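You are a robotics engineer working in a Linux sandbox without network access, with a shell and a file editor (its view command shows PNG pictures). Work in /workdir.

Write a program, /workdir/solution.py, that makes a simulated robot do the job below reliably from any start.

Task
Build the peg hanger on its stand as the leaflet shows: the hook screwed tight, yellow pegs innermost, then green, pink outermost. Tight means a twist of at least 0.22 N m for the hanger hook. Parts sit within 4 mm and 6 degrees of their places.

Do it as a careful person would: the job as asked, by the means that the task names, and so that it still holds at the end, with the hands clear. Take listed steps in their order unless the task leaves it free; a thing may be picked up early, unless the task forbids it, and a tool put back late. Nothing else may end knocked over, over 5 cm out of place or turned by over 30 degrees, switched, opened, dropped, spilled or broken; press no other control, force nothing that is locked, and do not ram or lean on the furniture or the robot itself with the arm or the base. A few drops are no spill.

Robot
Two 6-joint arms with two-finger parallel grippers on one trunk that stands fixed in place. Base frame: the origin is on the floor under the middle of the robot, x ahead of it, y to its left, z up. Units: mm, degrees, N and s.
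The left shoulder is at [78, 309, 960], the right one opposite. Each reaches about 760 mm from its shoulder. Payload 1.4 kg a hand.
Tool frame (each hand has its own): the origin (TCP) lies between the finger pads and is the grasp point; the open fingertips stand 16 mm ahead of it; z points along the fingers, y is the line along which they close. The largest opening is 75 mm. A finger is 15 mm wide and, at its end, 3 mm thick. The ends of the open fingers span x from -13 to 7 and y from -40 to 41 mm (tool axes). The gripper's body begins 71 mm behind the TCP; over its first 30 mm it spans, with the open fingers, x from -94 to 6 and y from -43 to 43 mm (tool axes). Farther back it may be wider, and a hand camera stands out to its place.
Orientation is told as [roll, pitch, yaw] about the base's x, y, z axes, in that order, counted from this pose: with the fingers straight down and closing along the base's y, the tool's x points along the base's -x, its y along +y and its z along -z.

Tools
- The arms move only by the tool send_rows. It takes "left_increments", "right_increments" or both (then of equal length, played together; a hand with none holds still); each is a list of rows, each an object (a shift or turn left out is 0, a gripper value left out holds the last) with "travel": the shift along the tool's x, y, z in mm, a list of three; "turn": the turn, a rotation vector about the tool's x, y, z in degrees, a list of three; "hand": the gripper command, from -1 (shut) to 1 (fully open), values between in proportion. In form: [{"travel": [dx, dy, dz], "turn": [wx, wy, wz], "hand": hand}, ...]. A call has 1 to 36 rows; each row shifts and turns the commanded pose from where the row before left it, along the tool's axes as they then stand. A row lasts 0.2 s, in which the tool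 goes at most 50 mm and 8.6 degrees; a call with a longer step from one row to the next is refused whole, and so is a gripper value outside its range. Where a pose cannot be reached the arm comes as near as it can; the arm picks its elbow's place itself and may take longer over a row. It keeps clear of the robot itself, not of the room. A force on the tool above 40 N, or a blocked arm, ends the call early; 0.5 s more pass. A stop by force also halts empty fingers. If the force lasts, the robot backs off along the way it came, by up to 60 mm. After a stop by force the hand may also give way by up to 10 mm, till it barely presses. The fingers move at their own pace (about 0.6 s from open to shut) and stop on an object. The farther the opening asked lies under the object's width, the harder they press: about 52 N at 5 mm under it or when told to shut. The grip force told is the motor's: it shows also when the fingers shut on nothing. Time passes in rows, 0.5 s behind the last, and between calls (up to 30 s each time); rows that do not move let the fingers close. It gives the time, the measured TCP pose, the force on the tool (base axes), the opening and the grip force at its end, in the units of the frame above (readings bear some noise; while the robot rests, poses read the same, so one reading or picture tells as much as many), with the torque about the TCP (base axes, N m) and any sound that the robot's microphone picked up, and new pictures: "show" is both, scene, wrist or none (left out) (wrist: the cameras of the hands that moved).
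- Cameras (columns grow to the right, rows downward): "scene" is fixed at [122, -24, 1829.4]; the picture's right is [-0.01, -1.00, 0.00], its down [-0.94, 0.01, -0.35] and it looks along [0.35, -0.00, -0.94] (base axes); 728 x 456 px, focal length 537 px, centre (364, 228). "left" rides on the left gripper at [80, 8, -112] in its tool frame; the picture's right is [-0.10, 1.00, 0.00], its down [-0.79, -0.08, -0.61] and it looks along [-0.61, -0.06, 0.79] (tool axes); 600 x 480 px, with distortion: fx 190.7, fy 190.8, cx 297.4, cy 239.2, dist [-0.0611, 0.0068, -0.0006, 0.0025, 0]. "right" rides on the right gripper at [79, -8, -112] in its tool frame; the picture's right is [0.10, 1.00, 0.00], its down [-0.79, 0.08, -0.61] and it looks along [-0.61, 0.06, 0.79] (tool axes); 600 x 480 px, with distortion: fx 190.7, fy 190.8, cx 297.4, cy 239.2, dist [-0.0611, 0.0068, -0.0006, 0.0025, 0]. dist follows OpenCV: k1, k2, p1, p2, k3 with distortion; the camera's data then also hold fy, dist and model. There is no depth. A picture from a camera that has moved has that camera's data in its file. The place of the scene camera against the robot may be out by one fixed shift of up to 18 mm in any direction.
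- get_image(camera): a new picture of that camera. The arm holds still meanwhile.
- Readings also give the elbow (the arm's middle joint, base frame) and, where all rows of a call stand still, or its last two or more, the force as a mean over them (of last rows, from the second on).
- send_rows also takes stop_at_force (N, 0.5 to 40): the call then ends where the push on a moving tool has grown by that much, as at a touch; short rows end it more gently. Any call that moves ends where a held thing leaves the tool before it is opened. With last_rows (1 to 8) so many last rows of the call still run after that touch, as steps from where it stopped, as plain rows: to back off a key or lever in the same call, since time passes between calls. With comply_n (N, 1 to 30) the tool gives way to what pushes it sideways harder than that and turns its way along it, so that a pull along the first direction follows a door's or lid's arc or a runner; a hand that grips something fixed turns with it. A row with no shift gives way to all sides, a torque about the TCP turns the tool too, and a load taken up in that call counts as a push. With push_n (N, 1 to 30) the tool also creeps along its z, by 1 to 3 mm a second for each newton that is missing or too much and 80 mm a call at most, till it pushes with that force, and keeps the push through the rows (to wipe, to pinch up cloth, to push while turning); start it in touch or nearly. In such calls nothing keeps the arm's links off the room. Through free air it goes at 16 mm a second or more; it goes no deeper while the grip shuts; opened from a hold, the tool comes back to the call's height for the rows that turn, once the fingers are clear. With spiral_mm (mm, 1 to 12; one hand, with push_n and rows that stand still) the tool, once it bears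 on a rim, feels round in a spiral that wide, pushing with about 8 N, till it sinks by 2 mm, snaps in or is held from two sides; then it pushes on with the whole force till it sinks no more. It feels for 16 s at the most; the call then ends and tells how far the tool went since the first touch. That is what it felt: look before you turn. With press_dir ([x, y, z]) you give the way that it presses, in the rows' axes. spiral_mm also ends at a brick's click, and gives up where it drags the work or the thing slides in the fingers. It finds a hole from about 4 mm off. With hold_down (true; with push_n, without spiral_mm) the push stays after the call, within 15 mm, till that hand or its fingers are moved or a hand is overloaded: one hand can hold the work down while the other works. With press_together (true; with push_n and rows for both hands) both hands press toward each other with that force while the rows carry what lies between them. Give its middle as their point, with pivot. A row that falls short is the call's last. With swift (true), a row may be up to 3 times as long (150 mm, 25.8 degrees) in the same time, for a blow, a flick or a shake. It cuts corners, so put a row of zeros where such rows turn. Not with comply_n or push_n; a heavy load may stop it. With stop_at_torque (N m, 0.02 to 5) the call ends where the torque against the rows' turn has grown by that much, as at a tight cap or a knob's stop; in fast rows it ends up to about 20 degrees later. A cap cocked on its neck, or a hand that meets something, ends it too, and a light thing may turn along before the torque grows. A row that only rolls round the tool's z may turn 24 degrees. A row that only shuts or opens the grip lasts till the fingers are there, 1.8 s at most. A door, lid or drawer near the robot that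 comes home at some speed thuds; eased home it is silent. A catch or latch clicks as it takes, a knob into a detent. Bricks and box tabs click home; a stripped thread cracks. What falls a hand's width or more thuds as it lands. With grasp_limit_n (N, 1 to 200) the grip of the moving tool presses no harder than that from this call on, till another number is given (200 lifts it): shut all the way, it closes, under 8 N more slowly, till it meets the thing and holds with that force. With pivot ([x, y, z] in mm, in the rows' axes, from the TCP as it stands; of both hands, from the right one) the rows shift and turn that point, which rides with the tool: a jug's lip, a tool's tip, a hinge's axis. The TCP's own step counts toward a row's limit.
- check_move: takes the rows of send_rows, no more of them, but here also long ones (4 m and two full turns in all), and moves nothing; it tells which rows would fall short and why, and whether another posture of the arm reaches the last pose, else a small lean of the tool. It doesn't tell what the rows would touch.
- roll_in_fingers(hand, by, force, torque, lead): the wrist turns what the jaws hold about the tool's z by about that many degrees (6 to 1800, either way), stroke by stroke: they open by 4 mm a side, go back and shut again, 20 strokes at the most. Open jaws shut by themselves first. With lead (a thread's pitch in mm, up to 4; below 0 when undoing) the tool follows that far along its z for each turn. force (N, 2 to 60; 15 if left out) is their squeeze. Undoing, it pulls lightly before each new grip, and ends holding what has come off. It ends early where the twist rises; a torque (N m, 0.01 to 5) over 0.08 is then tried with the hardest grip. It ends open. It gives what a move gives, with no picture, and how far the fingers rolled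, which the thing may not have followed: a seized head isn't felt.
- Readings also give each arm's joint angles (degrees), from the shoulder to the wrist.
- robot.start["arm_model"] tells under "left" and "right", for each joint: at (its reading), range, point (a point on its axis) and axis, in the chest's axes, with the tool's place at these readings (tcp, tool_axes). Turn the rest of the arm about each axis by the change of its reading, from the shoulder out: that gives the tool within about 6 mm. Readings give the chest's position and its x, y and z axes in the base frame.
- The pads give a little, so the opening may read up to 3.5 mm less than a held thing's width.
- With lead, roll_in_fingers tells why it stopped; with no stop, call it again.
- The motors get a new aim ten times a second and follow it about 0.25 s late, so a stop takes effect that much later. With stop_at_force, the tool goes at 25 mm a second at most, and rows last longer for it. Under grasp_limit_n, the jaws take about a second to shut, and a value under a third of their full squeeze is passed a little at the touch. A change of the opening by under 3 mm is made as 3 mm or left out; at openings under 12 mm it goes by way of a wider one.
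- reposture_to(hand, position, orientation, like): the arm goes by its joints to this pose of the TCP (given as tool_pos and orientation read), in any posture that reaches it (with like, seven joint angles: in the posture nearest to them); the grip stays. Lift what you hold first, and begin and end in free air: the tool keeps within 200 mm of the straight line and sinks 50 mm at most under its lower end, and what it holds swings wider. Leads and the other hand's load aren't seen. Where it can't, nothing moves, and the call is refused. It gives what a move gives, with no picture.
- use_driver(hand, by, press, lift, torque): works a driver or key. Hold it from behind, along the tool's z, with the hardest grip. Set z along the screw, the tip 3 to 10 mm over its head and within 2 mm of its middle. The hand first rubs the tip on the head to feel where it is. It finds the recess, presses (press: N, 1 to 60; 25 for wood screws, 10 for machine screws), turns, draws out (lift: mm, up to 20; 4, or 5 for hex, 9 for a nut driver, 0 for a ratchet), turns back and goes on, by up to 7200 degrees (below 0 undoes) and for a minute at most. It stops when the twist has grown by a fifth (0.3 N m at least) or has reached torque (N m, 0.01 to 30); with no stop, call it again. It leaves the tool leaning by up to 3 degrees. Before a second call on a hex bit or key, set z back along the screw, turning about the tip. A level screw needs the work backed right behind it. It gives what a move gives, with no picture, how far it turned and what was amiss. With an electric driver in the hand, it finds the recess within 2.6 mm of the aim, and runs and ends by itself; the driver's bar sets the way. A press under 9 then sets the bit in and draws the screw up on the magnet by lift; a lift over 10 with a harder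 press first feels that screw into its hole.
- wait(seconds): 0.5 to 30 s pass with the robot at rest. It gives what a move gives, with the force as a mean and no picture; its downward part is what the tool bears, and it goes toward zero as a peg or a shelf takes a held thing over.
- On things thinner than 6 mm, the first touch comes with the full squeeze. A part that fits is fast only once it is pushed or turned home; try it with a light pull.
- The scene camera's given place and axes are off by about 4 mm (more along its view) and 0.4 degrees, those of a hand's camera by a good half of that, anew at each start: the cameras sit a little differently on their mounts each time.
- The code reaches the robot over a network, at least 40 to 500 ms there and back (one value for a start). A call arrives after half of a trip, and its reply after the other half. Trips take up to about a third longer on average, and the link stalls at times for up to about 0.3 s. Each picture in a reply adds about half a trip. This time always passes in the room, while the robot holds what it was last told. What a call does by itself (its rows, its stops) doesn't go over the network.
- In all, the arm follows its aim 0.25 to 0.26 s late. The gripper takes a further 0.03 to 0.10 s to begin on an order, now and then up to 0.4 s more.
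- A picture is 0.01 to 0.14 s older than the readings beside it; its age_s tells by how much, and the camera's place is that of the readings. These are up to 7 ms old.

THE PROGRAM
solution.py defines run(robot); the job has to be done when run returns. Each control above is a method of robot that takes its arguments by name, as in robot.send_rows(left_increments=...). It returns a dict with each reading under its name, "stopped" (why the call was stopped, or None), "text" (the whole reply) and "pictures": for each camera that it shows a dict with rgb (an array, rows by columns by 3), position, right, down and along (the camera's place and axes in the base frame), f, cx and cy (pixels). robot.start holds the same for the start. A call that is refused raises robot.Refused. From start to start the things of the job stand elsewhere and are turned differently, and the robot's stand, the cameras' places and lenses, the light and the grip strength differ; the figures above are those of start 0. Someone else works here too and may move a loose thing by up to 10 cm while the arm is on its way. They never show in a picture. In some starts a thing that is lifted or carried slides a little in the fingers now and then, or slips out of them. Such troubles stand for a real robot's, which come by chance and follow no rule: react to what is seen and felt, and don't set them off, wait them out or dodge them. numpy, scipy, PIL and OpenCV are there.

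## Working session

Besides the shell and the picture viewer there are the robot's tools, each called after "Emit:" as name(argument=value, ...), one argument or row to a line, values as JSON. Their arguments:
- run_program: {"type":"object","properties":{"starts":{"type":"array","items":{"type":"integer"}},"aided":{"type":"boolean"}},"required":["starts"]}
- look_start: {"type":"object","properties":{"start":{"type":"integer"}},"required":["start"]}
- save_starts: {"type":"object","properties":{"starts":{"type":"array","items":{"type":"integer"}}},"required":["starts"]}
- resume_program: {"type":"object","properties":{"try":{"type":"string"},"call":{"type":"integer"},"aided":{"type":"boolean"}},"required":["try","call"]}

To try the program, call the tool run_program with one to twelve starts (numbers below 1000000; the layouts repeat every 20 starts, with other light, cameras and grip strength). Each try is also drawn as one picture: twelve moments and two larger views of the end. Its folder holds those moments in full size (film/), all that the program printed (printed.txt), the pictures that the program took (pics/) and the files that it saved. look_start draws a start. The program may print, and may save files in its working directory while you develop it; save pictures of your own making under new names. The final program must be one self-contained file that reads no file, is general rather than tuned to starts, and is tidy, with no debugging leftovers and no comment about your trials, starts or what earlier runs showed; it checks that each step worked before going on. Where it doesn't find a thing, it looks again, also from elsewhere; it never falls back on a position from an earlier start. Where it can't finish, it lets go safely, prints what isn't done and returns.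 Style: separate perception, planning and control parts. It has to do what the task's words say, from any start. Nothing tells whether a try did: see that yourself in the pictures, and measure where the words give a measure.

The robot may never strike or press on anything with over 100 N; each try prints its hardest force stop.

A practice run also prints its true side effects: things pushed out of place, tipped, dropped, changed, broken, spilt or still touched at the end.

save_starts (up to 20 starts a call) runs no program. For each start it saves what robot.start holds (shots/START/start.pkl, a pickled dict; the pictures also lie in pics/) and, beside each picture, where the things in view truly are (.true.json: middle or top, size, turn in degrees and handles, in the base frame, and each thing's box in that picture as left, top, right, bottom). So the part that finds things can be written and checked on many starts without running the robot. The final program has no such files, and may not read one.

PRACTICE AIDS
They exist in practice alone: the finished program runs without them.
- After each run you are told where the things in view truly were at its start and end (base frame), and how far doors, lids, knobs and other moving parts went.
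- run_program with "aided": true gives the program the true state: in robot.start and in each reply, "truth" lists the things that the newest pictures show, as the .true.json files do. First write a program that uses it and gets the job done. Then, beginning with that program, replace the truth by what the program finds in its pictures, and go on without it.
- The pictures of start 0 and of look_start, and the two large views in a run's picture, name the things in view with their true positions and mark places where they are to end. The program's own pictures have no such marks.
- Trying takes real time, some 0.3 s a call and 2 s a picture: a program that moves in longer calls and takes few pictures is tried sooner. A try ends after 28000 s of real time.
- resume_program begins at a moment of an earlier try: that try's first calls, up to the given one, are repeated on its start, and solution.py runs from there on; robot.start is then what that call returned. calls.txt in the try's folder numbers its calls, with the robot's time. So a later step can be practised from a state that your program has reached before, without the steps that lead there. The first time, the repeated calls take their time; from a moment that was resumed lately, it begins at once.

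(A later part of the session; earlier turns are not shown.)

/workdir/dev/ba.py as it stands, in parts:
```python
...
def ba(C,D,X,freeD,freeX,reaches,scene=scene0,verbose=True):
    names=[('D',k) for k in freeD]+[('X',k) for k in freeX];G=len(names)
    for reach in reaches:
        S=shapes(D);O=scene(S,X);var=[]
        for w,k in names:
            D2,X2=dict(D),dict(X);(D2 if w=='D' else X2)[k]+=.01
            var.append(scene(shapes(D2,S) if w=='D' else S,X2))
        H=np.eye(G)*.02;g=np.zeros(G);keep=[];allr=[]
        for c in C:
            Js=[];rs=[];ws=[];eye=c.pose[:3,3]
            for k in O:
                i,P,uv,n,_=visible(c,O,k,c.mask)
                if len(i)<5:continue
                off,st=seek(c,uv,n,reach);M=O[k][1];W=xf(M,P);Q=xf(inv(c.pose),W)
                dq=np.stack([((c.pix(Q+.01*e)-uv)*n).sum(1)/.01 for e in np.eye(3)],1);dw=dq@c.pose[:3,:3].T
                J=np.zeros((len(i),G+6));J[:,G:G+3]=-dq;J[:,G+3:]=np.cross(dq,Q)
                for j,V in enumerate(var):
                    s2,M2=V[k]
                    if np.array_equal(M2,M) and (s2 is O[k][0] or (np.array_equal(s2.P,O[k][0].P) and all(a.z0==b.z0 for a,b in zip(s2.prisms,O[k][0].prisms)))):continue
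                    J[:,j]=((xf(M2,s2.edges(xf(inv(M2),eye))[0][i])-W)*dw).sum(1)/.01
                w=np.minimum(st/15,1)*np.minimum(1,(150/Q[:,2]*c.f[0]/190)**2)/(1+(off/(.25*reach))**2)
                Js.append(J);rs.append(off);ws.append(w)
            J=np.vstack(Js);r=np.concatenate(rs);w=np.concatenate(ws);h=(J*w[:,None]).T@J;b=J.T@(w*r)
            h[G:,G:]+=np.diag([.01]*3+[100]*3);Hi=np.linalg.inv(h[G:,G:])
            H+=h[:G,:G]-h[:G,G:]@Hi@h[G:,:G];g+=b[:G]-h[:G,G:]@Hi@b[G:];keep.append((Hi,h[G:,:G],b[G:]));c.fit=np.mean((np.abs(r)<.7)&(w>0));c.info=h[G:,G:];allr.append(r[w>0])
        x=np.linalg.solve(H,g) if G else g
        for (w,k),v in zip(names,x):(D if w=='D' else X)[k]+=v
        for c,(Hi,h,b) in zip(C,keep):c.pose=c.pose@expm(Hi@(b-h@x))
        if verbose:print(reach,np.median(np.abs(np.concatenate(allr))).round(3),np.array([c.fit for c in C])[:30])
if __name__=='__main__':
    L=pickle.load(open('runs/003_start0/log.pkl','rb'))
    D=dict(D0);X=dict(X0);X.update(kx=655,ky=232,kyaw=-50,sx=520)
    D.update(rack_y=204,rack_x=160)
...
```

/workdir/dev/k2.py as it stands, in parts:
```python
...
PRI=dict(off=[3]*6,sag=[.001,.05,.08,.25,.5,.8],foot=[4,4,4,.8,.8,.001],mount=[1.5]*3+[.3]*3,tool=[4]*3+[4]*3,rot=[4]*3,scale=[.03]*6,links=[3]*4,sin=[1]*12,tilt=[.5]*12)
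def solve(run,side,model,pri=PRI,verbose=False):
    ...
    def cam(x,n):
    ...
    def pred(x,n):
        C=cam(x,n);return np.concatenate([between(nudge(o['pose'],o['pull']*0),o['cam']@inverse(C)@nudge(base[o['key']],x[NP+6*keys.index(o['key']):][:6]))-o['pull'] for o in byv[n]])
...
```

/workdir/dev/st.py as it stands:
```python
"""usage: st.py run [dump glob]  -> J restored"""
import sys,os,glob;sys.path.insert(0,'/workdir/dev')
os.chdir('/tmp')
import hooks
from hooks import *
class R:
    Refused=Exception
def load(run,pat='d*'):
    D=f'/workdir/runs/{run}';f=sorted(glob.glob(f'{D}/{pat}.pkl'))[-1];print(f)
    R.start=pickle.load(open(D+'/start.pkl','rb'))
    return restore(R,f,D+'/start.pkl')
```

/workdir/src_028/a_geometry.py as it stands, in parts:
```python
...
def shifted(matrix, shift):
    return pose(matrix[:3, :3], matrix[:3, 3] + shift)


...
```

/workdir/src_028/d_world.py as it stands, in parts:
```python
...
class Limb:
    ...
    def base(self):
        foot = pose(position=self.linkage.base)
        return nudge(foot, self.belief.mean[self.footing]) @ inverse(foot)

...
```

```bash
cd /workdir; python3 dev/fq.py 3 220,130,380,330 028_start67:87:hook 028_start67:94:hook 028_start67:97:hook 028_start72:103:hook 028_start66:82:hook 028_start66:84:hook; sed -n 296,312p runs/028_start67/log.txt | cut -c1-220
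```

```text
028_start67:87:hook 0.6 mask 0.92 [ 0.24 -0.6  -0.25 -0.62  0.5  -6.27]
028_start67:94:hook 0.45 mask 0.8 [ 9.16  2.38 -1.67 -0.66  1.51  3.61]
[571] DUMP d0230_put_the_hook_on_the_hub_1 call 230 real 353 cpu 42
[571] PLAN white hook left -1.66 44 [737.55 242.23 738.53] [521.38   8.83 875.12] True [ 0.73  0.21 -0.66]
[576]   miss left [-1.15  0.5   4.76 -0.03 -0.38 -0.07] [-0.  0.  0.] [  2.55  59.25  57.05   6.85  72.29 -17.59]
   see #87 | hook 0.60/1.0/229 2.1 X10 | arm 0.95/0.3/105 2.4 X6
[576] pick [ 22.07  -7.73 -44.9   -0.16  -0.27  -0.22] [ 0.22  0.17 -0.04 -0.18  0.26 -0.08]
[581]   miss left [-1.86  1.26 -4.57  0.2   0.3   0.14] [-0.55  0.24  2.27] [  3.44  71.09  44.14   7.9   72.75 -16.94]
   see #88 | hook 0.57/1.0/241 10.6 X84 | arm 0.73/0.3/126 17.3 X42
[581] pick [  9.07   1.48 -11.21  -0.54   0.39  -0.31] [10.58  0.62 -2.29 -0.87  0.41 -0.36]
[581] SETBACK the white hook has moved
[581] DUMP d0234_put_the_hook_on_the_hub_2 call 234 real 358 cpu 42
[586] PLAN white hook left -1.93 44 [747.74 242.01 736.23] [521.29   8.91 875.08] True [ 0.78  0.23 -0.59]
[589]   miss left [ 1.87  0.36 -2.12  0.04 -0.02  0.04] [-1.14  0.64  0.71] [  1.48  59.31  61.02  -1.91  69.23 -16.15]
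   see #89 | hook 0.56/1.0/237 9.8 X33 | arm 0.87/0.3/136 8.4 X5
[589] pick [ 15.93 -13.8  -51.44   0.03  -0.06   3.26] [-10.1  -10.37   1.88  -0.06  -0.13   2.62]
[589] SETBACK the white hook has moved
[589] DUMP d0238_put_the_hook_on_the_hub_3 call 238 real 361 cpu 43
[593] PLAN white hook left -1.64 44 [737.86 231.78 738.13] [521.29   8.99 875.09] True [ 0.73  0.21 -0.66]Traceback (most recent call last):
  File "/workdir/dev/fq.py", line 8, in <module>
    i=min(idx,key=lambda i:norm(d['things'][i][2][:3,3]-d['tools'][d['camera']][0][:3,3]));name,col,M,h,u=d['things'][i]
ValueError: min() iterable argument is empty
```

View /workdir/v/a.png

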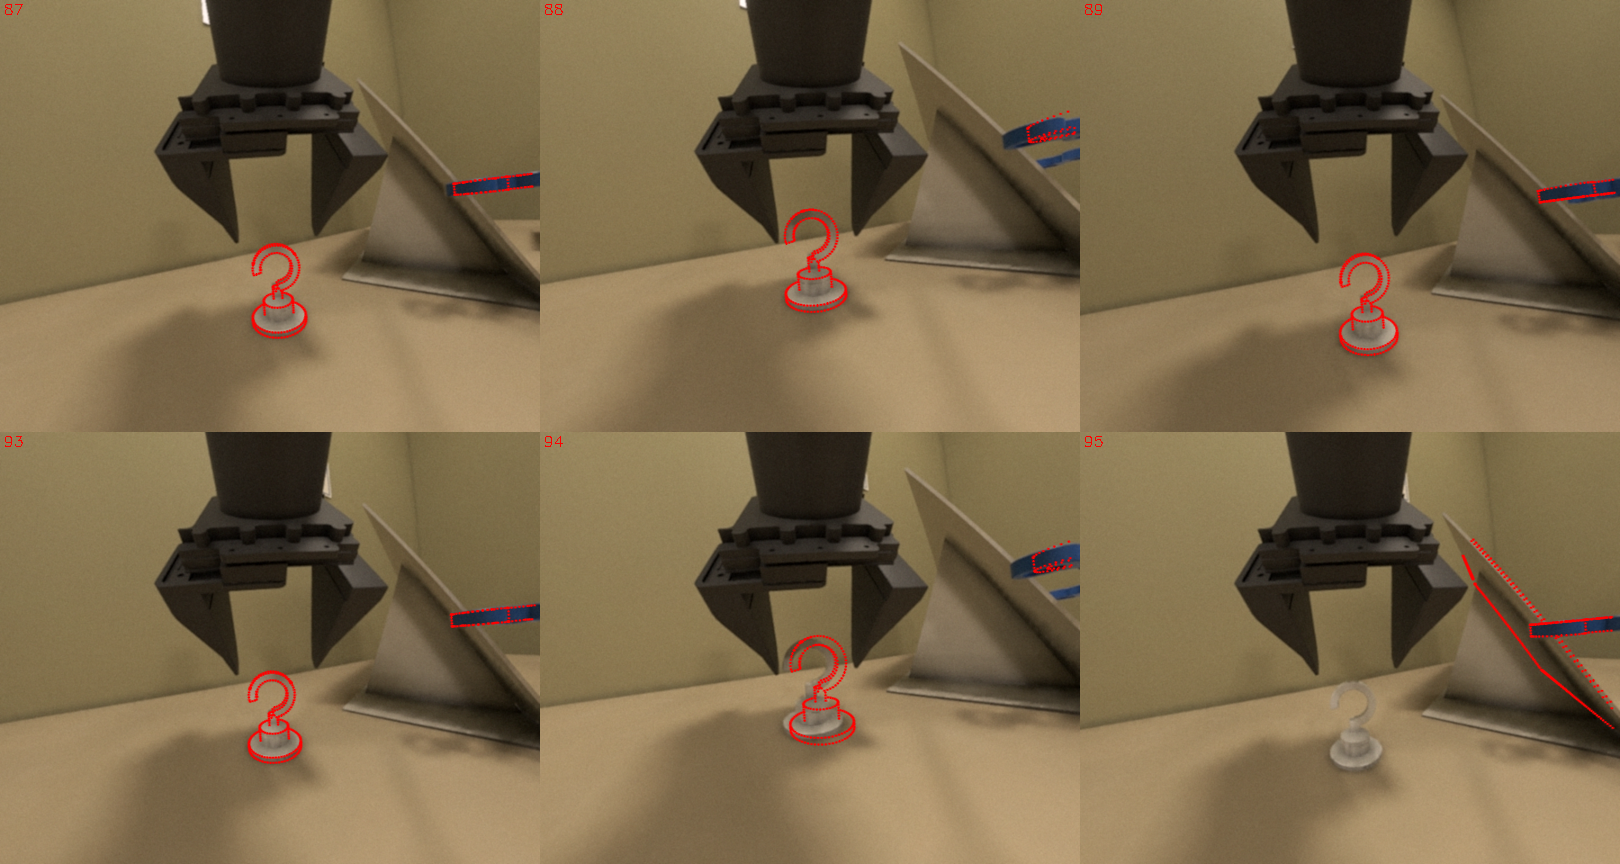

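```bash
cd /workdir; cat dev/k1.py dev/k4.py; sed -n '/^class Linkage/,$p' src/a_geometry.py
```

```text
"""collect fits of static things for calibration-model tests"""
import sys;sys.path.insert(0,'/workdir/dev')
from st import *
for run in sys.argv[1:]:
    D=f'/workdir/runs/{run}';obs=[];first={}
    for f in sorted(glob.glob(D+'/v*.pkl')):
        v,d=loadview(f)
        if v.camera=='scene':continue
        for i,(name,col,M,h,u) in enumerate(d['things']):
            if h or name in('peg','rails'):continue
            if name in('hub','hook','arm') and M[2,3]>790:continue
            if name=='arm' and M[2,3]<770:continue
            if not v.shows(apply(M,PARTS[name].body.core)).any() or norm(M[:3,3]-v.pose[:3,3])>500+PARTS[name].body.radius:continue
            m=matcher_of(v,d,i);cov=np.diag(spread(3 if name in('hook','leaflet') else 1.5,1)**2)
            fit=m.fit(M,cov)
            if not fit or fit.quality<(.5 if name=='hook' else .68) or fit.evidence<50:continue
            key=next((k for k,P in first.items() if k[0]==name and (name in('stand','rack','leaflet') or norm(P[:3,3]-M[:3,3])<20 and norm(between(P,M)[3:])<10)),None)
            if key is None:key=(name,len(first));first[key]=M
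            obs.append(dict(n=int(f[-7:-4]),side=v.camera,told=d['told'],cam=v.pose,key=key,pose=fit.pose,pull=fit.pull,cov=fit.covariance,q=fit.quality))
    pickle.dump((obs,first),open(f'/workdir/dev/obs_{run}.pkl','wb'));print(run,len(obs),collections.Counter((o['side'],o['key']) for o in obs))
from k2 import *
pri=dict(PRI,foot=[20,20,20,.8,.8,.001],links=[5]*4)
A=['off','sag','foot','mount']
for run in sys.argv[1:]:
    for side in('left','right'):
        try:
            solve(run,side,A,pri);solve(run,side,A+['links'],pri)
            start=pickle.load(open(f'/workdir/runs/{run}/start.pkl','rb'));K=Limb(side,start,Belief()).linkage;print('    model',norm(np.diff(K.points,axis=0)).round(1),K.points[0].round(1),(K.points[1]-K.points[0]).round(1),(K.tool[:3,3]-K.points[4]).round(1))
        except Exception as e:print(run,side,e)
class Linkage:
    """Kinematics of one arm: a swivel, three parallel hinges and a two-axis wrist."""
    JOINTS = [0, 1, 3, 4, 5, 6]
    SQUARE = np.array([0.0, 0, 90, 0, 90, 0])
    STRAIGHT_ELBOW = 28.0

    def __init__(self, model, chest):
        self.limits = np.array(model["range"], float)[self.JOINTS]
        self.limits[2, 0] = self.STRAIGHT_ELBOW
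        self.zero = np.array(model["at"])[self.JOINTS]
        self.points = np.array(model["point"])[self.JOINTS] + chest
        self.axes = unit(np.array(model["axis"])[self.JOINTS])
        self.tool = pose(nearest_rotation(np.array(model["tool_axes"]).T), np.array(model["tcp"]) + chest)
        tool, self.points, axes = self.chain(self.SQUARE)
        self.zero, self.axes, self.tool = self.SQUARE, axes.round(), pose(tool[:3, :3].round(), tool[:3, 3])
        self.points[:, 1] = self.tool[1, 3] = self.points[:, 1].mean()
        self.points[4, 2] = self.points[5, 2] = self.points[3, 2]
        self.points[2, 0] = self.points[1, 0]
        self.base = self.points[0]
        self.signs = (self.axes * [-Z, Y, Y, Y, Z, -X]).sum(1)

    def chain(self, joints):
        """The tool's pose, and a point on and the direction of each joint's axis."""
        motion, points, axes = np.eye(4), [], []
        for point, axis, turn in zip(self.points, self.axes, rot(self.axes * (joints - self.zero)[:, None])):
            points.append(apply(motion, point))
            axes.append(motion[:3, :3] @ axis)
            motion = motion @ pose(turn, point - turn @ point)
        return motion @ self.tool, np.array(points), np.array(axes)

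    def forward(self, joints):
        return self.chain(joints)[0]

    def jacobian(self, joints):
        tool, points, axes = self.chain(joints)
        return np.vstack([np.cross(axes, tool[:3, 3] - points).T * RAD, axes.T])

    def backward(self, tools):
        """Joint angles for one pose or many; beyond reach, the elbow's angle runs on below straight."""
        base, shoulder, elbow, hinge, wrist, _ = self.points
        rotation = tools[..., :3, :3] @ self.tool[:3, :3].T
        centre = tools[..., :3, 3] + rotation @ (wrist - self.tool[:3, 3]) - base
        swivel = np.arctan2(centre[..., 1], centre[..., 0])
        cos, sin = np.cos(swivel)[..., None], np.sin(swivel)[..., None]
        radial = cos * rotation[..., 0, :] + sin * rotation[..., 1, :]
        sideways = cos * rotation[..., 1, :] - sin * rotation[..., 0, :]
        pitch = np.arctan2(-rotation[..., 2, 0], radial[..., 0])
        link = wrist[0] - hinge[0]
        out = norm(centre[..., :2]) - link * np.cos(pitch) - (shoulder - base)[0]
        up = centre[..., 2] + link * np.sin(pitch) - (shoulder - base)[2]
        upper, fore = norm(elbow - shoulder), norm(hinge - elbow)
        cosine = (out ** 2 + up ** 2 - upper ** 2 - fore ** 2) / (2 * upper * fore)
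        bend = np.arccos(np.clip(cosine, -1, 1))
        raised = np.arctan2(out, up) - np.arctan2(fore * np.sin(bend), upper + fore * np.cos(bend))
        folded = bend + np.arcsin((hinge - elbow)[2] / fore) - np.maximum(cosine - 1, 0)
        angles = np.stack([-swivel, raised, folded, (pitch - raised - folded + 1.5 * np.pi) % (2 * np.pi) - np.pi,
                           np.arccos(np.clip(-sideways[..., 0], -1, 1)),
                           np.arctan2(sideways[..., 2], sideways[..., 1])], -1) / RAD
        return self.SQUARE + self.signs * (angles - self.SQUARE)

    def within(self, joints, margin):
        return np.clip(joints, self.limits[:, 0] + margin, self.limits[:, 1] - margin)

    def room(self, joints):
        """Degrees left to the nearest joint limit."""
        return np.minimum(joints - self.limits[:, 0], self.limits[:, 1] - joints).min(-1)
```

```bash
cd /workdir; cat dev/k2.py; cd dev; timeout 550 python3 k4.py 028_start67 028_start68 028_start73 2>&1 | cut -c1-260
```

```text
"""compare calibration models by bundle adjustment (one side at a time)"""
import sys;sys.path.insert(0,'/workdir/dev')
from st import *
PRI=dict(off=[3]*6,sag=[.001,.05,.08,.25,.5,.8],foot=[4,4,4,.8,.8,.001],mount=[1.5]*3+[.3]*3,tool=[4]*3+[4]*3,rot=[4]*3,scale=[.03]*6,links=[3]*4,sin=[1]*12,tilt=[.5]*12)
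def solve(run,side,model,pri=PRI,verbose=False):
    obs,first=pickle.load(open(f'/workdir/dev/obs_{run}.pkl','rb'))
    start=pickle.load(open(f'/workdir/runs/{run}/start.pkl','rb'));L=Limb(side,start,Belief());K=L.linkage
    obs=[o for o in obs if o['side']==side];keys=[k for k in first if sum(o['key']==k for o in obs)>2];obs=[o for o in obs if o['key'] in keys]
    views=sorted({o['n'] for o in obs});byv={n:[o for o in obs if o['n']==n] for n in views}
    # thin out near-identical postures
    Q={n:K.backward(byv[n][0]['told']@inverse(L.mount)) for n in views};keep=[]
    for n in views:
        if sum(np.abs(Q[n]-Q[m]).max()<3 for m in keep)<2:keep.append(n)
    views=keep;G={n:L.gravity(Q[n]) for n in views}
    sl={};i=0
    for k in model:sl[k]=slice(i,i+len(pri[k]));i+=len(pri[k])
    NP=i;sig=np.r_[np.concatenate([pri[k] for k in model]),np.concatenate([[30,30,.7,.4,.4,30] if k[0]!='leaflet' else [30,30,3,2,2,30] for k in keys])]
    x=np.zeros(len(sig));x0=x.copy();x0[sl['sag']]=[0,.02,.06,.28,.68,1.5];x=x0.copy()
    base={k:laid([{'arm':ON_RAILS}.get(k[0],PARTS[k[0]].rests[0])],first[k],first[k][:3,3]+Z*1000) for k in keys}
    def cam(x,n):
        g=lambda k,m=6:x[sl[k]] if k in sl else np.zeros(m)
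        q=Q[n];a=q+g('off')+g('sag')*G[n]+g('scale')*(q-[15,45,70,30,90,0])
        if 'sin' in sl:s=g('sin');a=a+s[:6]*np.sin(q*RAD)+s[6:]*np.cos(q*RAD)
        T,P,A=K.chain(a)
        if 'links' in sl:T=shifted(T,g('links')@np.array([unit(P[2]-P[1]),unit(P[3]-P[2]),unit(P[4]-P[3]),A[1]]))
        if 'tilt' in sl:
            for j in range(6):
                F=facing(A[j],P[j]) if abs(A[j][1])<.9 else pose(np.c_[np.cross(A[j],unit(np.cross(np.cross(A[j],Z),A[j]))),unit(np.cross(np.cross(A[j],Z),A[j])),A[j]],P[j])
        foot=pose(position=K.base)
        return nudge(foot,g('foot'))@inverse(foot)@T@nudge(np.eye(4),g('tool')+np.r_[0,0,0,g('rot',3)])@nudge(L.mount,g('mount'))
    def pred(x,n):
        C=cam(x,n);return np.concatenate([between(nudge(o['pose'],o['pull']*0),o['cam']@inverse(C)@nudge(base[o['key']],x[NP+6*keys.index(o['key']):][:6]))-o['pull'] for o in byv[n]])
    from scipy.linalg import block_diag
    Wt={}
    for n in views:
        T=K.forward(Q[n]);Jp=np.vstack([carried(o['pose'][:3,3]-T[:3,3])@K.jacobian(Q[n])*Limb.PLAY for o in byv[n]])
        Wt[n]=np.linalg.inv(np.linalg.cholesky(block_diag(*[o['cov'] for o in byv[n]])+Jp@Jp.T))
    for it in range(5):
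        H=np.diag(1/sig**2);b=-(x-x0)/sig**2;chi=[];cost=0
        for n in views:
            r=pred(x,n);idx=list(range(NP))+[NP+6*keys.index(o['key'])+j for o in byv[n] for j in range(6)];idx=sorted(set(idx))
            Jm=np.zeros((len(r),len(x)))
            if it in(0,1,3):
                for j in idx:y=x.copy();y[j]+=1e-3;Jm[:,j]=(pred(y,n)-r)/1e-3
                byv[n][0]['J']=Jm
            Jm=Wt[n]@byv[n][0]['J'];r=Wt[n]@r;c=r@r/len(r);w=1/(1+c/3) if it else 1
            H+=w*Jm.T@Jm;b-=w*Jm.T@r;chi.append(c);cost+=len(r)*3*np.log(1+c/3)
        x=x+np.linalg.solve(H,b)
    ev=cost+(((x-x0)/sig)**2).sum()+np.linalg.slogdet(H*sig*sig[:,None])[1]
    print(run,side,'+'.join(model),f'n={len(views)} chi {np.mean(chi):.2f} med {np.median(chi):.2f} ev {ev:.0f}',*[f'{k}{x[sl[k]].round(2 if k in("sag","scale") else 1)}' for k in model if k!='mount'],'stand',(base[[k for k in keys if k[0]=='stand'][0]][:3,3]+x[NP+6*[k[0] for k in keys].index('stand'):][:3]).round(),flush=True)
    return x,sl,np.sqrt(np.diag(np.linalg.inv(H)))
if __name__=='__main__':
    A=['off','sag','foot','mount']
    for extra in sys.argv[3:]:solve(sys.argv[1],sys.argv[2],A+[e for e in extra.split('+') if e!='-'])
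028_start67 left off+sag+foot+mount n=68 chi 1.74 med 0.54 ev 1274 off[-1.4  1.7 -1.7  8.2 -1.3  0.5] sag[ 0.   -0.02  0.2   0.23  0.72  1.34] foot[18.5  1.2 -2.   0.3 -0.4  0. ] stand [526.   3. 740.]
028_start67 left off+sag+foot+mount+links n=68 chi 1.33 med 0.45 ev 1140 off[-1.4  0.8 -0.5  7.9 -1.3  0.5] sag[0.   0.02 0.04 0.25 0.78 1.32] foot[23.5  0.  -1.2  0.4 -0.1  0. ] links[-5.7 -2.2 -2.  -0.3] stand [525.   5. 740.]
    model [ 45.5 264.  252.2  74.   35.3] [ 60.1 300.  919.3] [20.   0.  40.9] [166.3   0.  -44. ]
028_start67 right off+sag+foot+mount n=14 chi 0.29 med 0.32 ev 253 off[-0.  -0.3  0.5 -0.8 -0.7  2.5] sag[0.   0.06 0.03 0.29 0.64 1.5 ] foot[-1.6 -0.4  1.8 -0.  -0.6 -0. ] stand [533.   3. 740.]
028_start67 right off+sag+foot+mount+links n=14 chi 0.28 med 0.29 ev 259 off[-0.1 -0.4  0.3 -0.6 -0.7  2.5] sag[0.   0.07 0.06 0.35 0.68 1.5 ] foot[-2.4 -1.3  2.1  0.  -0.7 -0. ] links[0.9 0.7 2.4 0.8] stand [534.   3. 740.]
    model [ 45.5 264.  252.3  74.   35.3] [  60.1 -300.   919.3] [20.   0.  40.9] [166.3   0.  -44.1]
028_start68 left off+sag+foot+mount n=96 chi 0.70 med 0.41 ev 1512 off[ 0.1 -0.2 -0.2 -0.2  0.8  5.3] sag[0.   0.04 0.09 0.35 0.97 1.43] foot[ 0.8  1.4  0.8 -0.1 -0.5 -0. ] stand [536.  -0. 740.]
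028_start68 left off+sag+foot+mount+links n=96 chi 0.70 med 0.40 ev 1526 off[ 0.2 -0.1 -0.2 -0.2  0.8  5.4] sag[0.   0.05 0.1  0.3  1.04 1.4 ] foot[ 0.2  1.3  1.1 -0.1 -0.5 -0. ] links[-0.   0.8 -0.8  0.6] stand [536.  -0. 740.]
    model [ 45.5 264.  252.2  74.1  35.3] [ 59.9 300.  918.9] [20.   0.  40.9] [166.3   0.  -43.9]
028_start68 right off+sag+foot+mount n=112 chi 0.76 med 0.49 ev 1244 off[-0.1  0.5 -0.6 -0.4 -0.   7.4] sag[0.   0.05 0.03 0.13 0.65 1.52] foot[-2.7 -2.7  2.9 -0.1 -0.3 -0. ] stand [536.   0. 740.]
028_start68 right off+sag+foot+mount+links n=112 chi 0.74 med 0.47 ev 1253 off[-0.1  0.8 -0.7 -0.3  0.   7.4] sag[ 0.    0.04 -0.    0.08  0.63  1.52] foot[-2.5 -2.7  1.9 -0.1 -0.3 -0. ] links[ 0.5 -0.9 -1.4  0.4] stand [536.   0. 740.]
    model [ 45.5 264.  252.3  74.   35.3] [  59.9 -300.   918.9] [20.   0.  40.9] [166.2   0.  -44. ]
028_start73 left off+sag+foot+mount n=85 chi 0.47 med 0.32 ev 1130 off[-0.5  0.5 -0.3  3.6 -0.9 -0.6] sag[0.   0.04 0.13 0.3  1.06 1.6 ] foot[ 6.7 -0.3  1.4  0.  -0.6  0. ] stand [528.   2. 740.]
028_start73 left off+sag+foot+mount+links n=85 chi 0.44 med 0.30 ev 1113 off[-0.3  0.7 -0.3  3.8 -0.9 -0.5] sag[0.   0.03 0.04 0.3  1.18 1.6 ] foot[ 8.2 -1.5 -0.4 -0.  -0.7  0. ] links[-0.8 -1.9 -1.4  2.2] stand [528.   2. 740.]
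    model [ 45.5 264.  252.2  74.   35.3] [ 59.8 299.8 919.1] [20.   0.  40.9] [166.4   0.  -43.9]
028_start73 right off+sag+foot+mount n=115 chi 0.69 med 0.36 ev 1203 off[-0.1  0.3  0.3  5.   0.6 -1.9] sag[0.   0.05 0.07 0.29 0.95 1.56] foot[12.9  5.  -6.2 -0.1 -1.3 -0. ] stand [526.   1. 740.]
028_start73 right off+sag+foot+mount+links n=115 chi 0.67 med 0.32 ev 1194 off[-0.1  0.6  0.3  5.   0.6 -1.8] sag[0.   0.04 0.04 0.25 0.89 1.58] foot[13.8  6.  -4.6 -0.2 -1.3 -0. ] links[-1.7 -1.2 -0.4 -0.7] stand [525.   1. 740.]
    model [ 45.5 264.  252.3  74.   35.3] [  59.8 -300.2  919.1] [20.   0.  40.9] [166.2   0.  -44.1]
```

```bash
cd /workdir/dev; python3 - <<'E'
s=open('k2.py').read()
s=s.replace("        if 'tilt' in sl:","""        for j in range(1,7):
            if f'l{j}' in sl:
                R=np.eye(3)
                for ax,an in zip(K.axes[:j],(a-K.zero)[:j]):R=R@rot(ax*an)
                T=shifted(T,R@g(f'l{j}'))
        if 'tilt' in sl:""")
s=s.replace("tilt=[.5]*12)","tilt=[.5]*12,**{f'l{j}':[15]*3 for j in range(1,7)})")
s=s.replace("    x=np.zeros(len(sig));","    if PIN:i=NP+6*[k[0] for k in keys].index('stand');sig[i:i+2]=1\n    x=np.zeros(len(sig));")
s=s.replace("    def cam(x,n):","    if PIN:base[[k for k in keys if k[0]=='stand'][0]][:2,3]=(535,0)\n    def cam(x,n):")
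s=s.replace("def solve(","PIN=True\ndef solve(")
open('k2.py','w').write(s)
E
cat > k5.py <<'E'
from k2 import *
A=['off','sag','foot','mount']
pri=dict(PRI,off=[4]*6,foot=[20,20,20,.8,.8,.001],links=[5]*4)
for extra in sys.argv[3:]:solve(sys.argv[1],sys.argv[2],A+[e for e in extra.split('+') if e!='-'],pri)
E
(timeout 570 python3 k5.py 028_start67 left - l1 l2 l3 > /tmp/o1 2>&1 &  timeout 570 python3 k5.py 028_start67 left l4 l5 l6 links scale > /tmp/o2 2>&1; wait); cat /tmp/o1 /tmp/o2 | cut -c1-260
```

```text
028_start67 left off+sag+foot+mount n=68 chi 1.74 med 0.54 ev 1270 off[-2.   1.7 -1.7  8.2 -1.3  0.5] sag[ 0.   -0.02  0.2   0.23  0.72  1.34] foot[24.2 -6.3 -2.   0.3 -0.4  0. ] stand [535.   0. 740.]
028_start67 left off+sag+foot+mount+l1 n=68 chi 1.51 med 0.49 ev 1209 off[-2.   2.1 -2.4  8.3 -1.3  0.5] sag[ 0.   -0.06  0.23  0.09  0.52  1.39] foot[29.9 -9.2 -1.6  0.6  0.1  0. ] l1[-8.8  0.5 -0.8] stand [535.   0. 740.]
028_start67 left off+sag+foot+mount+l2 n=68 chi 1.38 med 0.47 ev 1153 off[-2.   0.3 -0.2  7.7 -1.3  0.5] sag[0.   0.04 0.09 0.33 0.72 1.3 ] foot[28.8 -8.4  1.7  0.4 -0.2  0. ] l2[ 1.6 -0.6 -5.9] stand [535.   0. 740.]
028_start67 left off+sag+foot+mount+l3 n=68 chi 1.72 med 0.53 ev 1263 off[-2.   1.6  1.5  5.4 -1.3  0.5] sag[ 0.   -0.04  0.14  0.22  0.65  1.35] foot[26.3 -7.3 -4.5  0.4 -0.3  0. ] l3[-5.9 -0.2 11.6] stand [535.   0. 740.]
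028_start67 left off+sag+foot+mount+l4 n=68 chi 1.63 med 0.51 ev 1265 off[-2.   2.3 -1.8  8.1 -1.3  0.5] sag[ 0.   -0.05  0.16  0.15  0.79  1.37] foot[25.  -6.5 -2.   0.3 -0.5  0. ] l4[-2.6 -0.5 -2.1] stand [535.   0. 740.]
028_start67 left off+sag+foot+mount+l5 n=68 chi 1.69 med 0.51 ev 1271 off[-2.   2.  -1.7  8.  -1.3  0.5] sag[ 0.   -0.03  0.18  0.26  0.7   1.35] foot[25.1 -6.5 -0.9  0.3 -0.4  0. ] l5[ 1.7 -0.7 -2. ] stand [535.   0. 740.]
028_start67 left off+sag+foot+mount+l6 n=68 chi 1.75 med 0.53 ev 1278 off[-2.   1.7 -1.7  8.2 -1.3  0.7] sag[ 0.   -0.02  0.2   0.25  0.77  1.33] foot[24.3 -6.3 -1.8  0.3 -0.4  0. ] l6[2.5 2.9 0.9] stand [535.   0. 740.]
028_start67 left off+sag+foot+mount+links n=68 chi 1.33 med 0.46 ev 1137 off[-2.   0.8 -0.5  7.9 -1.3  0.5] sag[0.   0.02 0.04 0.25 0.78 1.32] foot[30.2 -9.2 -1.2  0.4 -0.1  0. ] links[-5.7 -2.2 -2.  -0.3] stand [535.   0. 740.]
028_start67 left off+sag+foot+mount+scale n=68 chi 1.59 med 0.50 ev 1219 off[-1.9  1.3  0.2  8.  -1.2  0.5] sag[ 0.   -0.05  0.01  0.19  0.5   1.45] foot[25.7 -7.3 -3.2  0.4 -0.2  0. ] scale[-0.01 -0.01 -0.01 -0.01 -0.    0.  ] stand [535.   0. 740.]
```

```bash
cd /workdir/dev; python3 - <<'E'
s=open('k2.py').read()
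s=s.replace("    return x,sl,","""    if verbose:
        for n,c in zip(views,chi):
            r=pred(x,n).reshape(-1,6);print(n,Q[n].round(),f'{c:.1f}',*[f"{o['key'][0]}{k[:3].round(1)}" for o,k in zip(byv[n],r)][:4])
    return x,sl,""")
open('k2.py','w').write(s)
E
cat > k6.py <<'E'
from k2 import *
A=['off','sag','foot','mount']
pri=dict(PRI,off=[4]*6,foot=[20,20,20,.8,.8,.001],links=[5]*4)
for extra in sys.argv[3:]:solve(sys.argv[1],sys.argv[2],A+[e for e in extra.split('+') if e!='-'],pri,True)
E
python3 k6.py 028_start67 left - | cut -c1-170
```

```text
028_start67 left off+sag+foot+mount n=68 chi 1.74 med 0.54 ev 1270 off[-2.   1.7 -1.7  8.2 -1.3  0.5] sag[ 0.   -0.02  0.2   0.23  0.72  1.34] foot[24.2 -6.3 -2.   0.3 -0
6 [ 11. -12. 124.  33.  96.   9.] 0.8 leaflet[ 5.8 -4.5 -0.7] stand[ 2.2 -1.5  0.3] arm[ 2.2 -0.6  0.7] arm[ 3.1 -0.6 -0.5]
7 [ -8.  10. 101.  44.  65. -56.] 1.0 leaflet[-18.7  34.   17.4] stand[ 0.1  0.4 -0.7] hook[10.6 -5.2 -4.5] arm[ 2.3 -1.1 -0.2]
8 [ 35.   2. 124.   7. 103.  14.] 0.5 leaflet[ 3.9 -1.   0.5] rack[1.6 0.3 2.7] stand[0.3 0.2 1.2] hook[ 9.2  2.1 -4.5]
9 [ 37.  39.  77.  20. 100.  12.] 1.3 leaflet[-4.4  2.   6.8] rack[ 1.8 -0.5  1.6] stand[ 1.7 -0.5  0.9] hook[ 4.9  1.6 -1.2]
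10 [ 33.  41.  76.  22.  78. -21.] 0.1 leaflet[0.4 1.  0.4] rack[0.8 1.6 0.5] stand[0.4 0.2 0.2]
11 [ 20.  60.  54.  33. 124.  50.] 1.5 hook[-1.8  2.1 -1. ] arm[-2.6  5.5 -1.2] arm[-1.9  3.9 -1.3]
13 [ 19.  61.  52.  34. 123.  50.] 1.6 hook[-1.   0.8 -1.3] arm[-2.5  3.3 -1. ] arm[-1.9  3.5 -1.8]
14 [ 18.  67.  51.  27. 123.  47.] 7.0 hook[-4.2  0.3 -0. ] arm[-3.3  7.7 -0.9]
15 [ 18.  68.  51.  26. 123.  47.] 9.1 hook[-5.3  2.1 -0.3] arm[-4.2  8.3 -0.7]
17 [ 33.  32.  93.   3.  81. -10.] 0.3 leaflet[-1.1 -0.4  2.4] rack[ 0.5 -0.3  1. ] stand[ 0.5 -0.9  0.8]
18 [ 33.  34.  93.   2.  81. -11.] 0.3 leaflet[-0.6  0.9  2.6] rack[1.4 1.1 1.4] stand[ 1.  -0.1  0.6]
20 [ 33.  36.  93.   0.  81. -11.] 0.2 leaflet[-0.2  0.5  1.5] rack[0.4 1.2 0.8] stand[ 0.9 -0.5  0.1]
21 [ 33.  36.  94.  -1.  81. -11.] 0.3 leaflet[-0.9 -0.1  2.2] rack[0.5 0.4 1.3] stand[ 0.1 -0.4  1.3]
22 [ 32.  28.  93.   9.  80. -11.] 0.3 leaflet[ 0.1 -0.9  1.7] rack[ 0.2 -0.7  0.9] stand[ 0.1 -1.   1.2]
23 [-8. 51. 68. 58. 83. 52.] 0.2 hook[ 3.5 -0.7 -0.5] arm[ 1.2 -0.5 -0.9] arm[ 1.  -0.4 -0.6] arm[ 1.4 -0.5 -0.8]
24 [-8. 54. 72. 53. 82. 52.] 0.3 hook[ 2.9 -1.8 -0.8] arm[ 0.4 -1.4 -0.3] arm[ 0.3 -1.2 -0.3] arm[ 0.7 -1.4 -0.4]
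25 [-8. 54. 74. 51. 82. 52.] 0.4 hook[ 3.  -0.1  0.4] arm[ 1.2 -0.3  0.2] arm[ 1.  -0.1  0.1] arm[ 1.6 -0.2  0.1]
28 [-9. 50. 70. 59. 82. 51.] 0.3 hook[ 2.9 -0.7 -2.1] arm[ 0.  -0.5 -1.1] arm[ 0.5 -0.6 -1.2] arm[ 0.1 -0.4 -0.9]
29 [ 46.  33. 103.  34.  93. -91.] 0.5 rack[-0.4  1.1 -0.2] stand[-0.5  0.6 -0.8]
30 [ 46.  33. 101.  36.  93. -92.] 1.0 rack[1.2 1.9 0.2] stand[ 0.4  1.1 -1.1]
31 [ 50.  36.  96.  43. 118.  93.] 0.6 leaflet[-29.6  -9.   13.4] stand[ 0.7  0.3 -0.4]
32 [ 49.  39. 100.  35. 118.  92.] 1.3 leaflet[-43.9 -13.4  13.4] stand[-2.4  1.1 -0. ]
33 [ 49.  39. 100.  33. 118.  92.] 1.6 leaflet[-42.2 -12.2  13. ] stand[-1.6  1.9  0.3]
34 [ 50.  34.  97.  43. 118.  94.] 1.1 leaflet[-22.9  -4.1  11.5] stand[ 2.2  2.2 -0.6]
35 [ 35.  47.  60.  30.  86. -10.] 0.2 leaflet[-2.2  0.7 -0.4] rack[-0.9 -0.  -0.9] stand[-0.2 -0.8 -0.5]
36 [ 35.  49.  57.  31.  86. -10.] 0.4 leaflet[-1.7  2.6  0.8] rack[ 0.5  1.7 -0.3] stand[-0.   1.2 -0. ]
37 [ 35.  50.  60.  28.  86. -10.] 0.7 rack[-0.2  1.   0.1] stand[-0.1  0.6  0.7]
38 [ 35.  50.  62.  25.  86. -10.] 1.9 leaflet[-0.4  2.3  1.8] rack[1.1 1.4 1.4] stand[1.3 0.5 0.5]
39 [ 35.  46.  60.  31.  85. -10.] 0.7 leaflet[-0.9  1.2 -0.2] rack[-0.1  0.6 -0.2] stand[-0.2  1.   1.6]
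40 [ -0.  25. 111.  26. 108.  59.] 0.4 hook[ 3.6 -1.8 -0.9] arm[ 0.9 -0.7 -0.7] arm[ 1.1 -1.3 -0.1] arm[ 0.9 -0.7 -0.5]
41 [ -1.  29. 113.  19. 108.  58.] 0.6 hook[ 3.  -1.5  0.1] arm[ 0.6 -0.6  0.3] arm[ 1.  -1.1  0.5] arm[ 0.6 -0.6  0.2]
42 [ -1.  30. 114.  17. 108.  58.] 0.5 hook[ 2.5 -1.8  0.1] arm[ 0.4 -0.9  0.3] arm[ 0.9 -1.5  0.4] arm[ 0.4 -0.8  0.2]
44 [  0.  24. 111.  27. 108.  59.] 0.3 hook[ 4.6  0.7 -0.6] arm[ 1.5  0.5 -0. ] arm[ 1.1  0.8 -0.5]
45 [ 34.  42.  61.  54.  88. -12.] 0.2 leaflet[ 0.1  0.2 -1.5] rack[-0.4  1.1 -0.3] stand[ 0.1 -0.4 -1.2] hook[ 3.   1.4 -2.6]
46 [ 34.  42.  63.  52.  88. -12.] 0.3 leaflet[ 1.2  1.4 -1.5] rack[ 0.9  2.1 -0.6] stand[ 0.7  0.4 -0.5] hook[ 3.3  2.8 -2.7]
47 [ 34.  43.  66.  49.  88. -12.] 0.6 leaflet[ 0.6 -0.1 -0.2] rack[-0.1  0.5  0.4] stand[-1.1 -0.   2.3] hook[ 3.5  0.8 -1.3]
48 [ 34.  40.  74.  41.  88. -12.] 0.6 leaflet[0.2 0.1 0.1] rack[-0.4  0.1 -0.8] stand[-0.6  0.2  0.7] hook[ 3.3  1.  -1.3]
49 [ 34.  38.  68.  49.  88. -12.] 0.3 leaflet[ 0.9 -1.  -0.6] rack[-0.   0.1  0.4] stand[ 0.6 -1.3 -0.3] hook[ 3.5  0.2 -1.7]
50 [-2. 54. 61. 57. 91. 59.] 0.9 hook[ 0.8 -0.1 -0.9] arm[-1.1  0.1 -0.6] arm[-1.4  0.3  0.4]
51 [-2. 57. 64. 51. 91. 59.] 1.0 hook[ 0.6  0.9 -0.8] arm[-1.3  0.7 -0.1] arm[-1.8  0.7  0.8]
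52 [-2. 56. 65. 50. 91. 59.] 0.6 hook[ 1.9 -0.2  0.2] arm[-0.  -0.1  0.2] arm[-0.5 -0.   0.7]
54 [-2. 54. 59. 59. 91. 59.] 0.6 hook[ 0.7 -1.4 -2.6] arm[-1.9 -0.5 -0.5]
55 [ 48.  37.  95.  33.  86. -44.] 0.4 leaflet[-0.9  1.2  0.1] rack[-0.4  1.4 -0. ] stand[-2.2  4.1  3.3]
56 [ 48.  37.  94.  35.  86. -44.] 0.3 leaflet[-1.   2.5 -1. ] rack[ 0.6  0.9 -0.4] stand[-0.6  2.4  0.6]
67 [  3.   5. 146. -12. 117.  36.] 1.2 hook[ 5.  -0.9 -0.8] arm[ 1.7  0.6 -1.7]
68 [  1.  14. 146. -21. 116.  34.] 0.4 hook[ 2.1 -3.  -0.4] arm[ 0.7 -0.9 -0.6]
69 [  1.  15. 147. -23. 116.  34.] 0.3 hook[ 2.5 -2.5  0.3] arm[ 0.8 -0.5 -0. ]
70 [  3.   3. 146.  -9. 117.  36.] 0.3 hook[ 4.3  0.7 -1.4]
71 [ 50.  56.  41.  62. 129.  69.] 0.5 leaflet[ 1.8 -0.3 -2. ] rack[-0.6  0.3 -1.2] stand[-0.1  1.5 -1.3]
72 [ 50.  54.  44.  59. 129.  69.] 0.3 leaflet[ 3.6  0.2 -1.6] rack[ 0.9  0.7 -0.5] stand[ 1.2  1.8 -0.7]
73 [ 50.  54.  46.  59. 129.  70.] 0.4 leaflet[ 3.8  1.1 -2.3] rack[ 1.1  0.8 -0.9] stand[ 1.3  1.9 -1.3]
76 [ 50.  52.  51.  55. 130.  70.] 0.4 leaflet[ 3.4  0.1 -0.1] rack[0.6 0.2 0.4] stand[0.8 1.  0.9]
77 [ 50.  52.  51.  54. 130.  70.] 0.5 leaflet[ 4.6  2.  -0.3] rack[2.  1.8 0.2] stand[ 2.7  3.  -0. ]
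80 [ 50.  55.  47.  58. 129.  73.] 0.3 leaflet[ 2.7 -1.2 -0.6] rack[ 0.3 -0.8 -0.1] stand[ 1.1  0.5 -0.3]
81 [ 50.  52.  55.  51. 129.  70.] 0.5 leaflet[ 3.8 -1.2 -0.2] rack[ 0.4 -0.9  0.6] stand[ 2.7  0.7 -0.7]
85 [ 43.  13. 101.  26. 108.  26.] 0.7 leaflet[-0.8 -0.   2.8] rack[ 2.8 -1.3  0.2] stand[ 1.6 -1.3  0.5] hook[ 7.1  1.2 -4. ]
86 [ 17.  27.  81.  38.  65. -45.] 0.4 leaflet[ 1.2 -3.7  1. ] rack[0.7 0.9 1.1] stand[ 0.6 -1.8  0.2] hook[ 4.1 -0.9 -0.7]
87 [  3.  60.  57.   7.  72. -17.] 1.7 hook[ 0.1 -2.5 -1.8]
88 [  3.  71.  44.   8.  73. -17.] 16.7 hook[-10.6  -0.9   0.9]
89 [  1.  58.  62.  -2.  69. -16.] 3.0 hook[0.1 0.1 0.6]
90 [  4.  59.  59.   5.  74. -14.] 0.6 hook[-0.7 -0.1 -0.8]
91 [  4.  71.  45.   8.  74. -14.] 22.0 hook[-10.9   0.1   0.6]
92 [  2.  58.  63.  -4.  72. -14.] 4.1 hook[ 0.7  0.3 -0.6]
93 [  3.  59.  58.   6.  75. -14.] 0.2 hook[ 0.3 -0.6 -1.2]
99 [  2.  60.  54.   9.  71. -18.] 5.0 hook[-1.7 -1.  -1.6]
103 [  4.  70.  45.   7.  75. -14.] 11.5 hook[-8.5  0.3  0.7]
105 [  2.  61.  60.  -2.  71. -14.] 1.8 hook[-0.5  0.  -0.2]
112 [  2.  60.  53.  10.  72. -17.] 2.5 hook[-2.4 -1.1 -0.5]
```

```bash
cd /workdir; sed -n 228,240p runs/028_start67/calls.txt | cut -c1-400; ls runs/028_start67/pics | head -8; ls runs/028_start67/pics | wc -l; f=$(ls runs/028_start67/pics/*.json | head -1); cat $f | head -c 1200; echo; ls runs/028_start67/film; cat runs/028_start67/printed.txt | head
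```

```text
228 565.6 s get_image
229 570.7 s send_rows
230 570.8 s get_image
231 576.0 s send_rows
232 576.1 s get_image
233 581.1 s send_rows
234 581.1 s get_image
235 583.1 s send_rows
236 586.5 s send_rows
237 589.4 s send_rows
238 589.5 s get_image
239 591.4 s send_rows
240 593.0 s send_rows
000_left.json
000_left.png
000_right.json
000_right.png
000_scene.json
000_scene.png
001_scene.json
001_scene.png
230
{"position": [200.6, 443.3, 1092.3], "right": [0.1085, 0.994, 0.0103], "down": [0.7948, -0.0929, 0.5998], "along": [0.5971, -0.0569, -0.8001], "f": 190.7, "cx": 297.4, "cy": 239.2, "fy": 190.8, "dist": [-0.0611, 0.0068, -0.0006, 0.0025, 0], "model": "radial", "age_s": 0.045}
00_0s.png
01_28s.png
02_63s.png
03_97s.png
04_142s.png
05_214s.png
06_307s.png
07_432s.png
08_609s.png
09_671s.png
10_747s.png
11_822s.png
Cannot put the hook on the hub: the white hook has moved.
Not done: put the hook on the hub
Not done: screw the hook tight
Not done: hang the yellow pegs
Not done: hang the green pegs
Not done: hang the pink pegs
```

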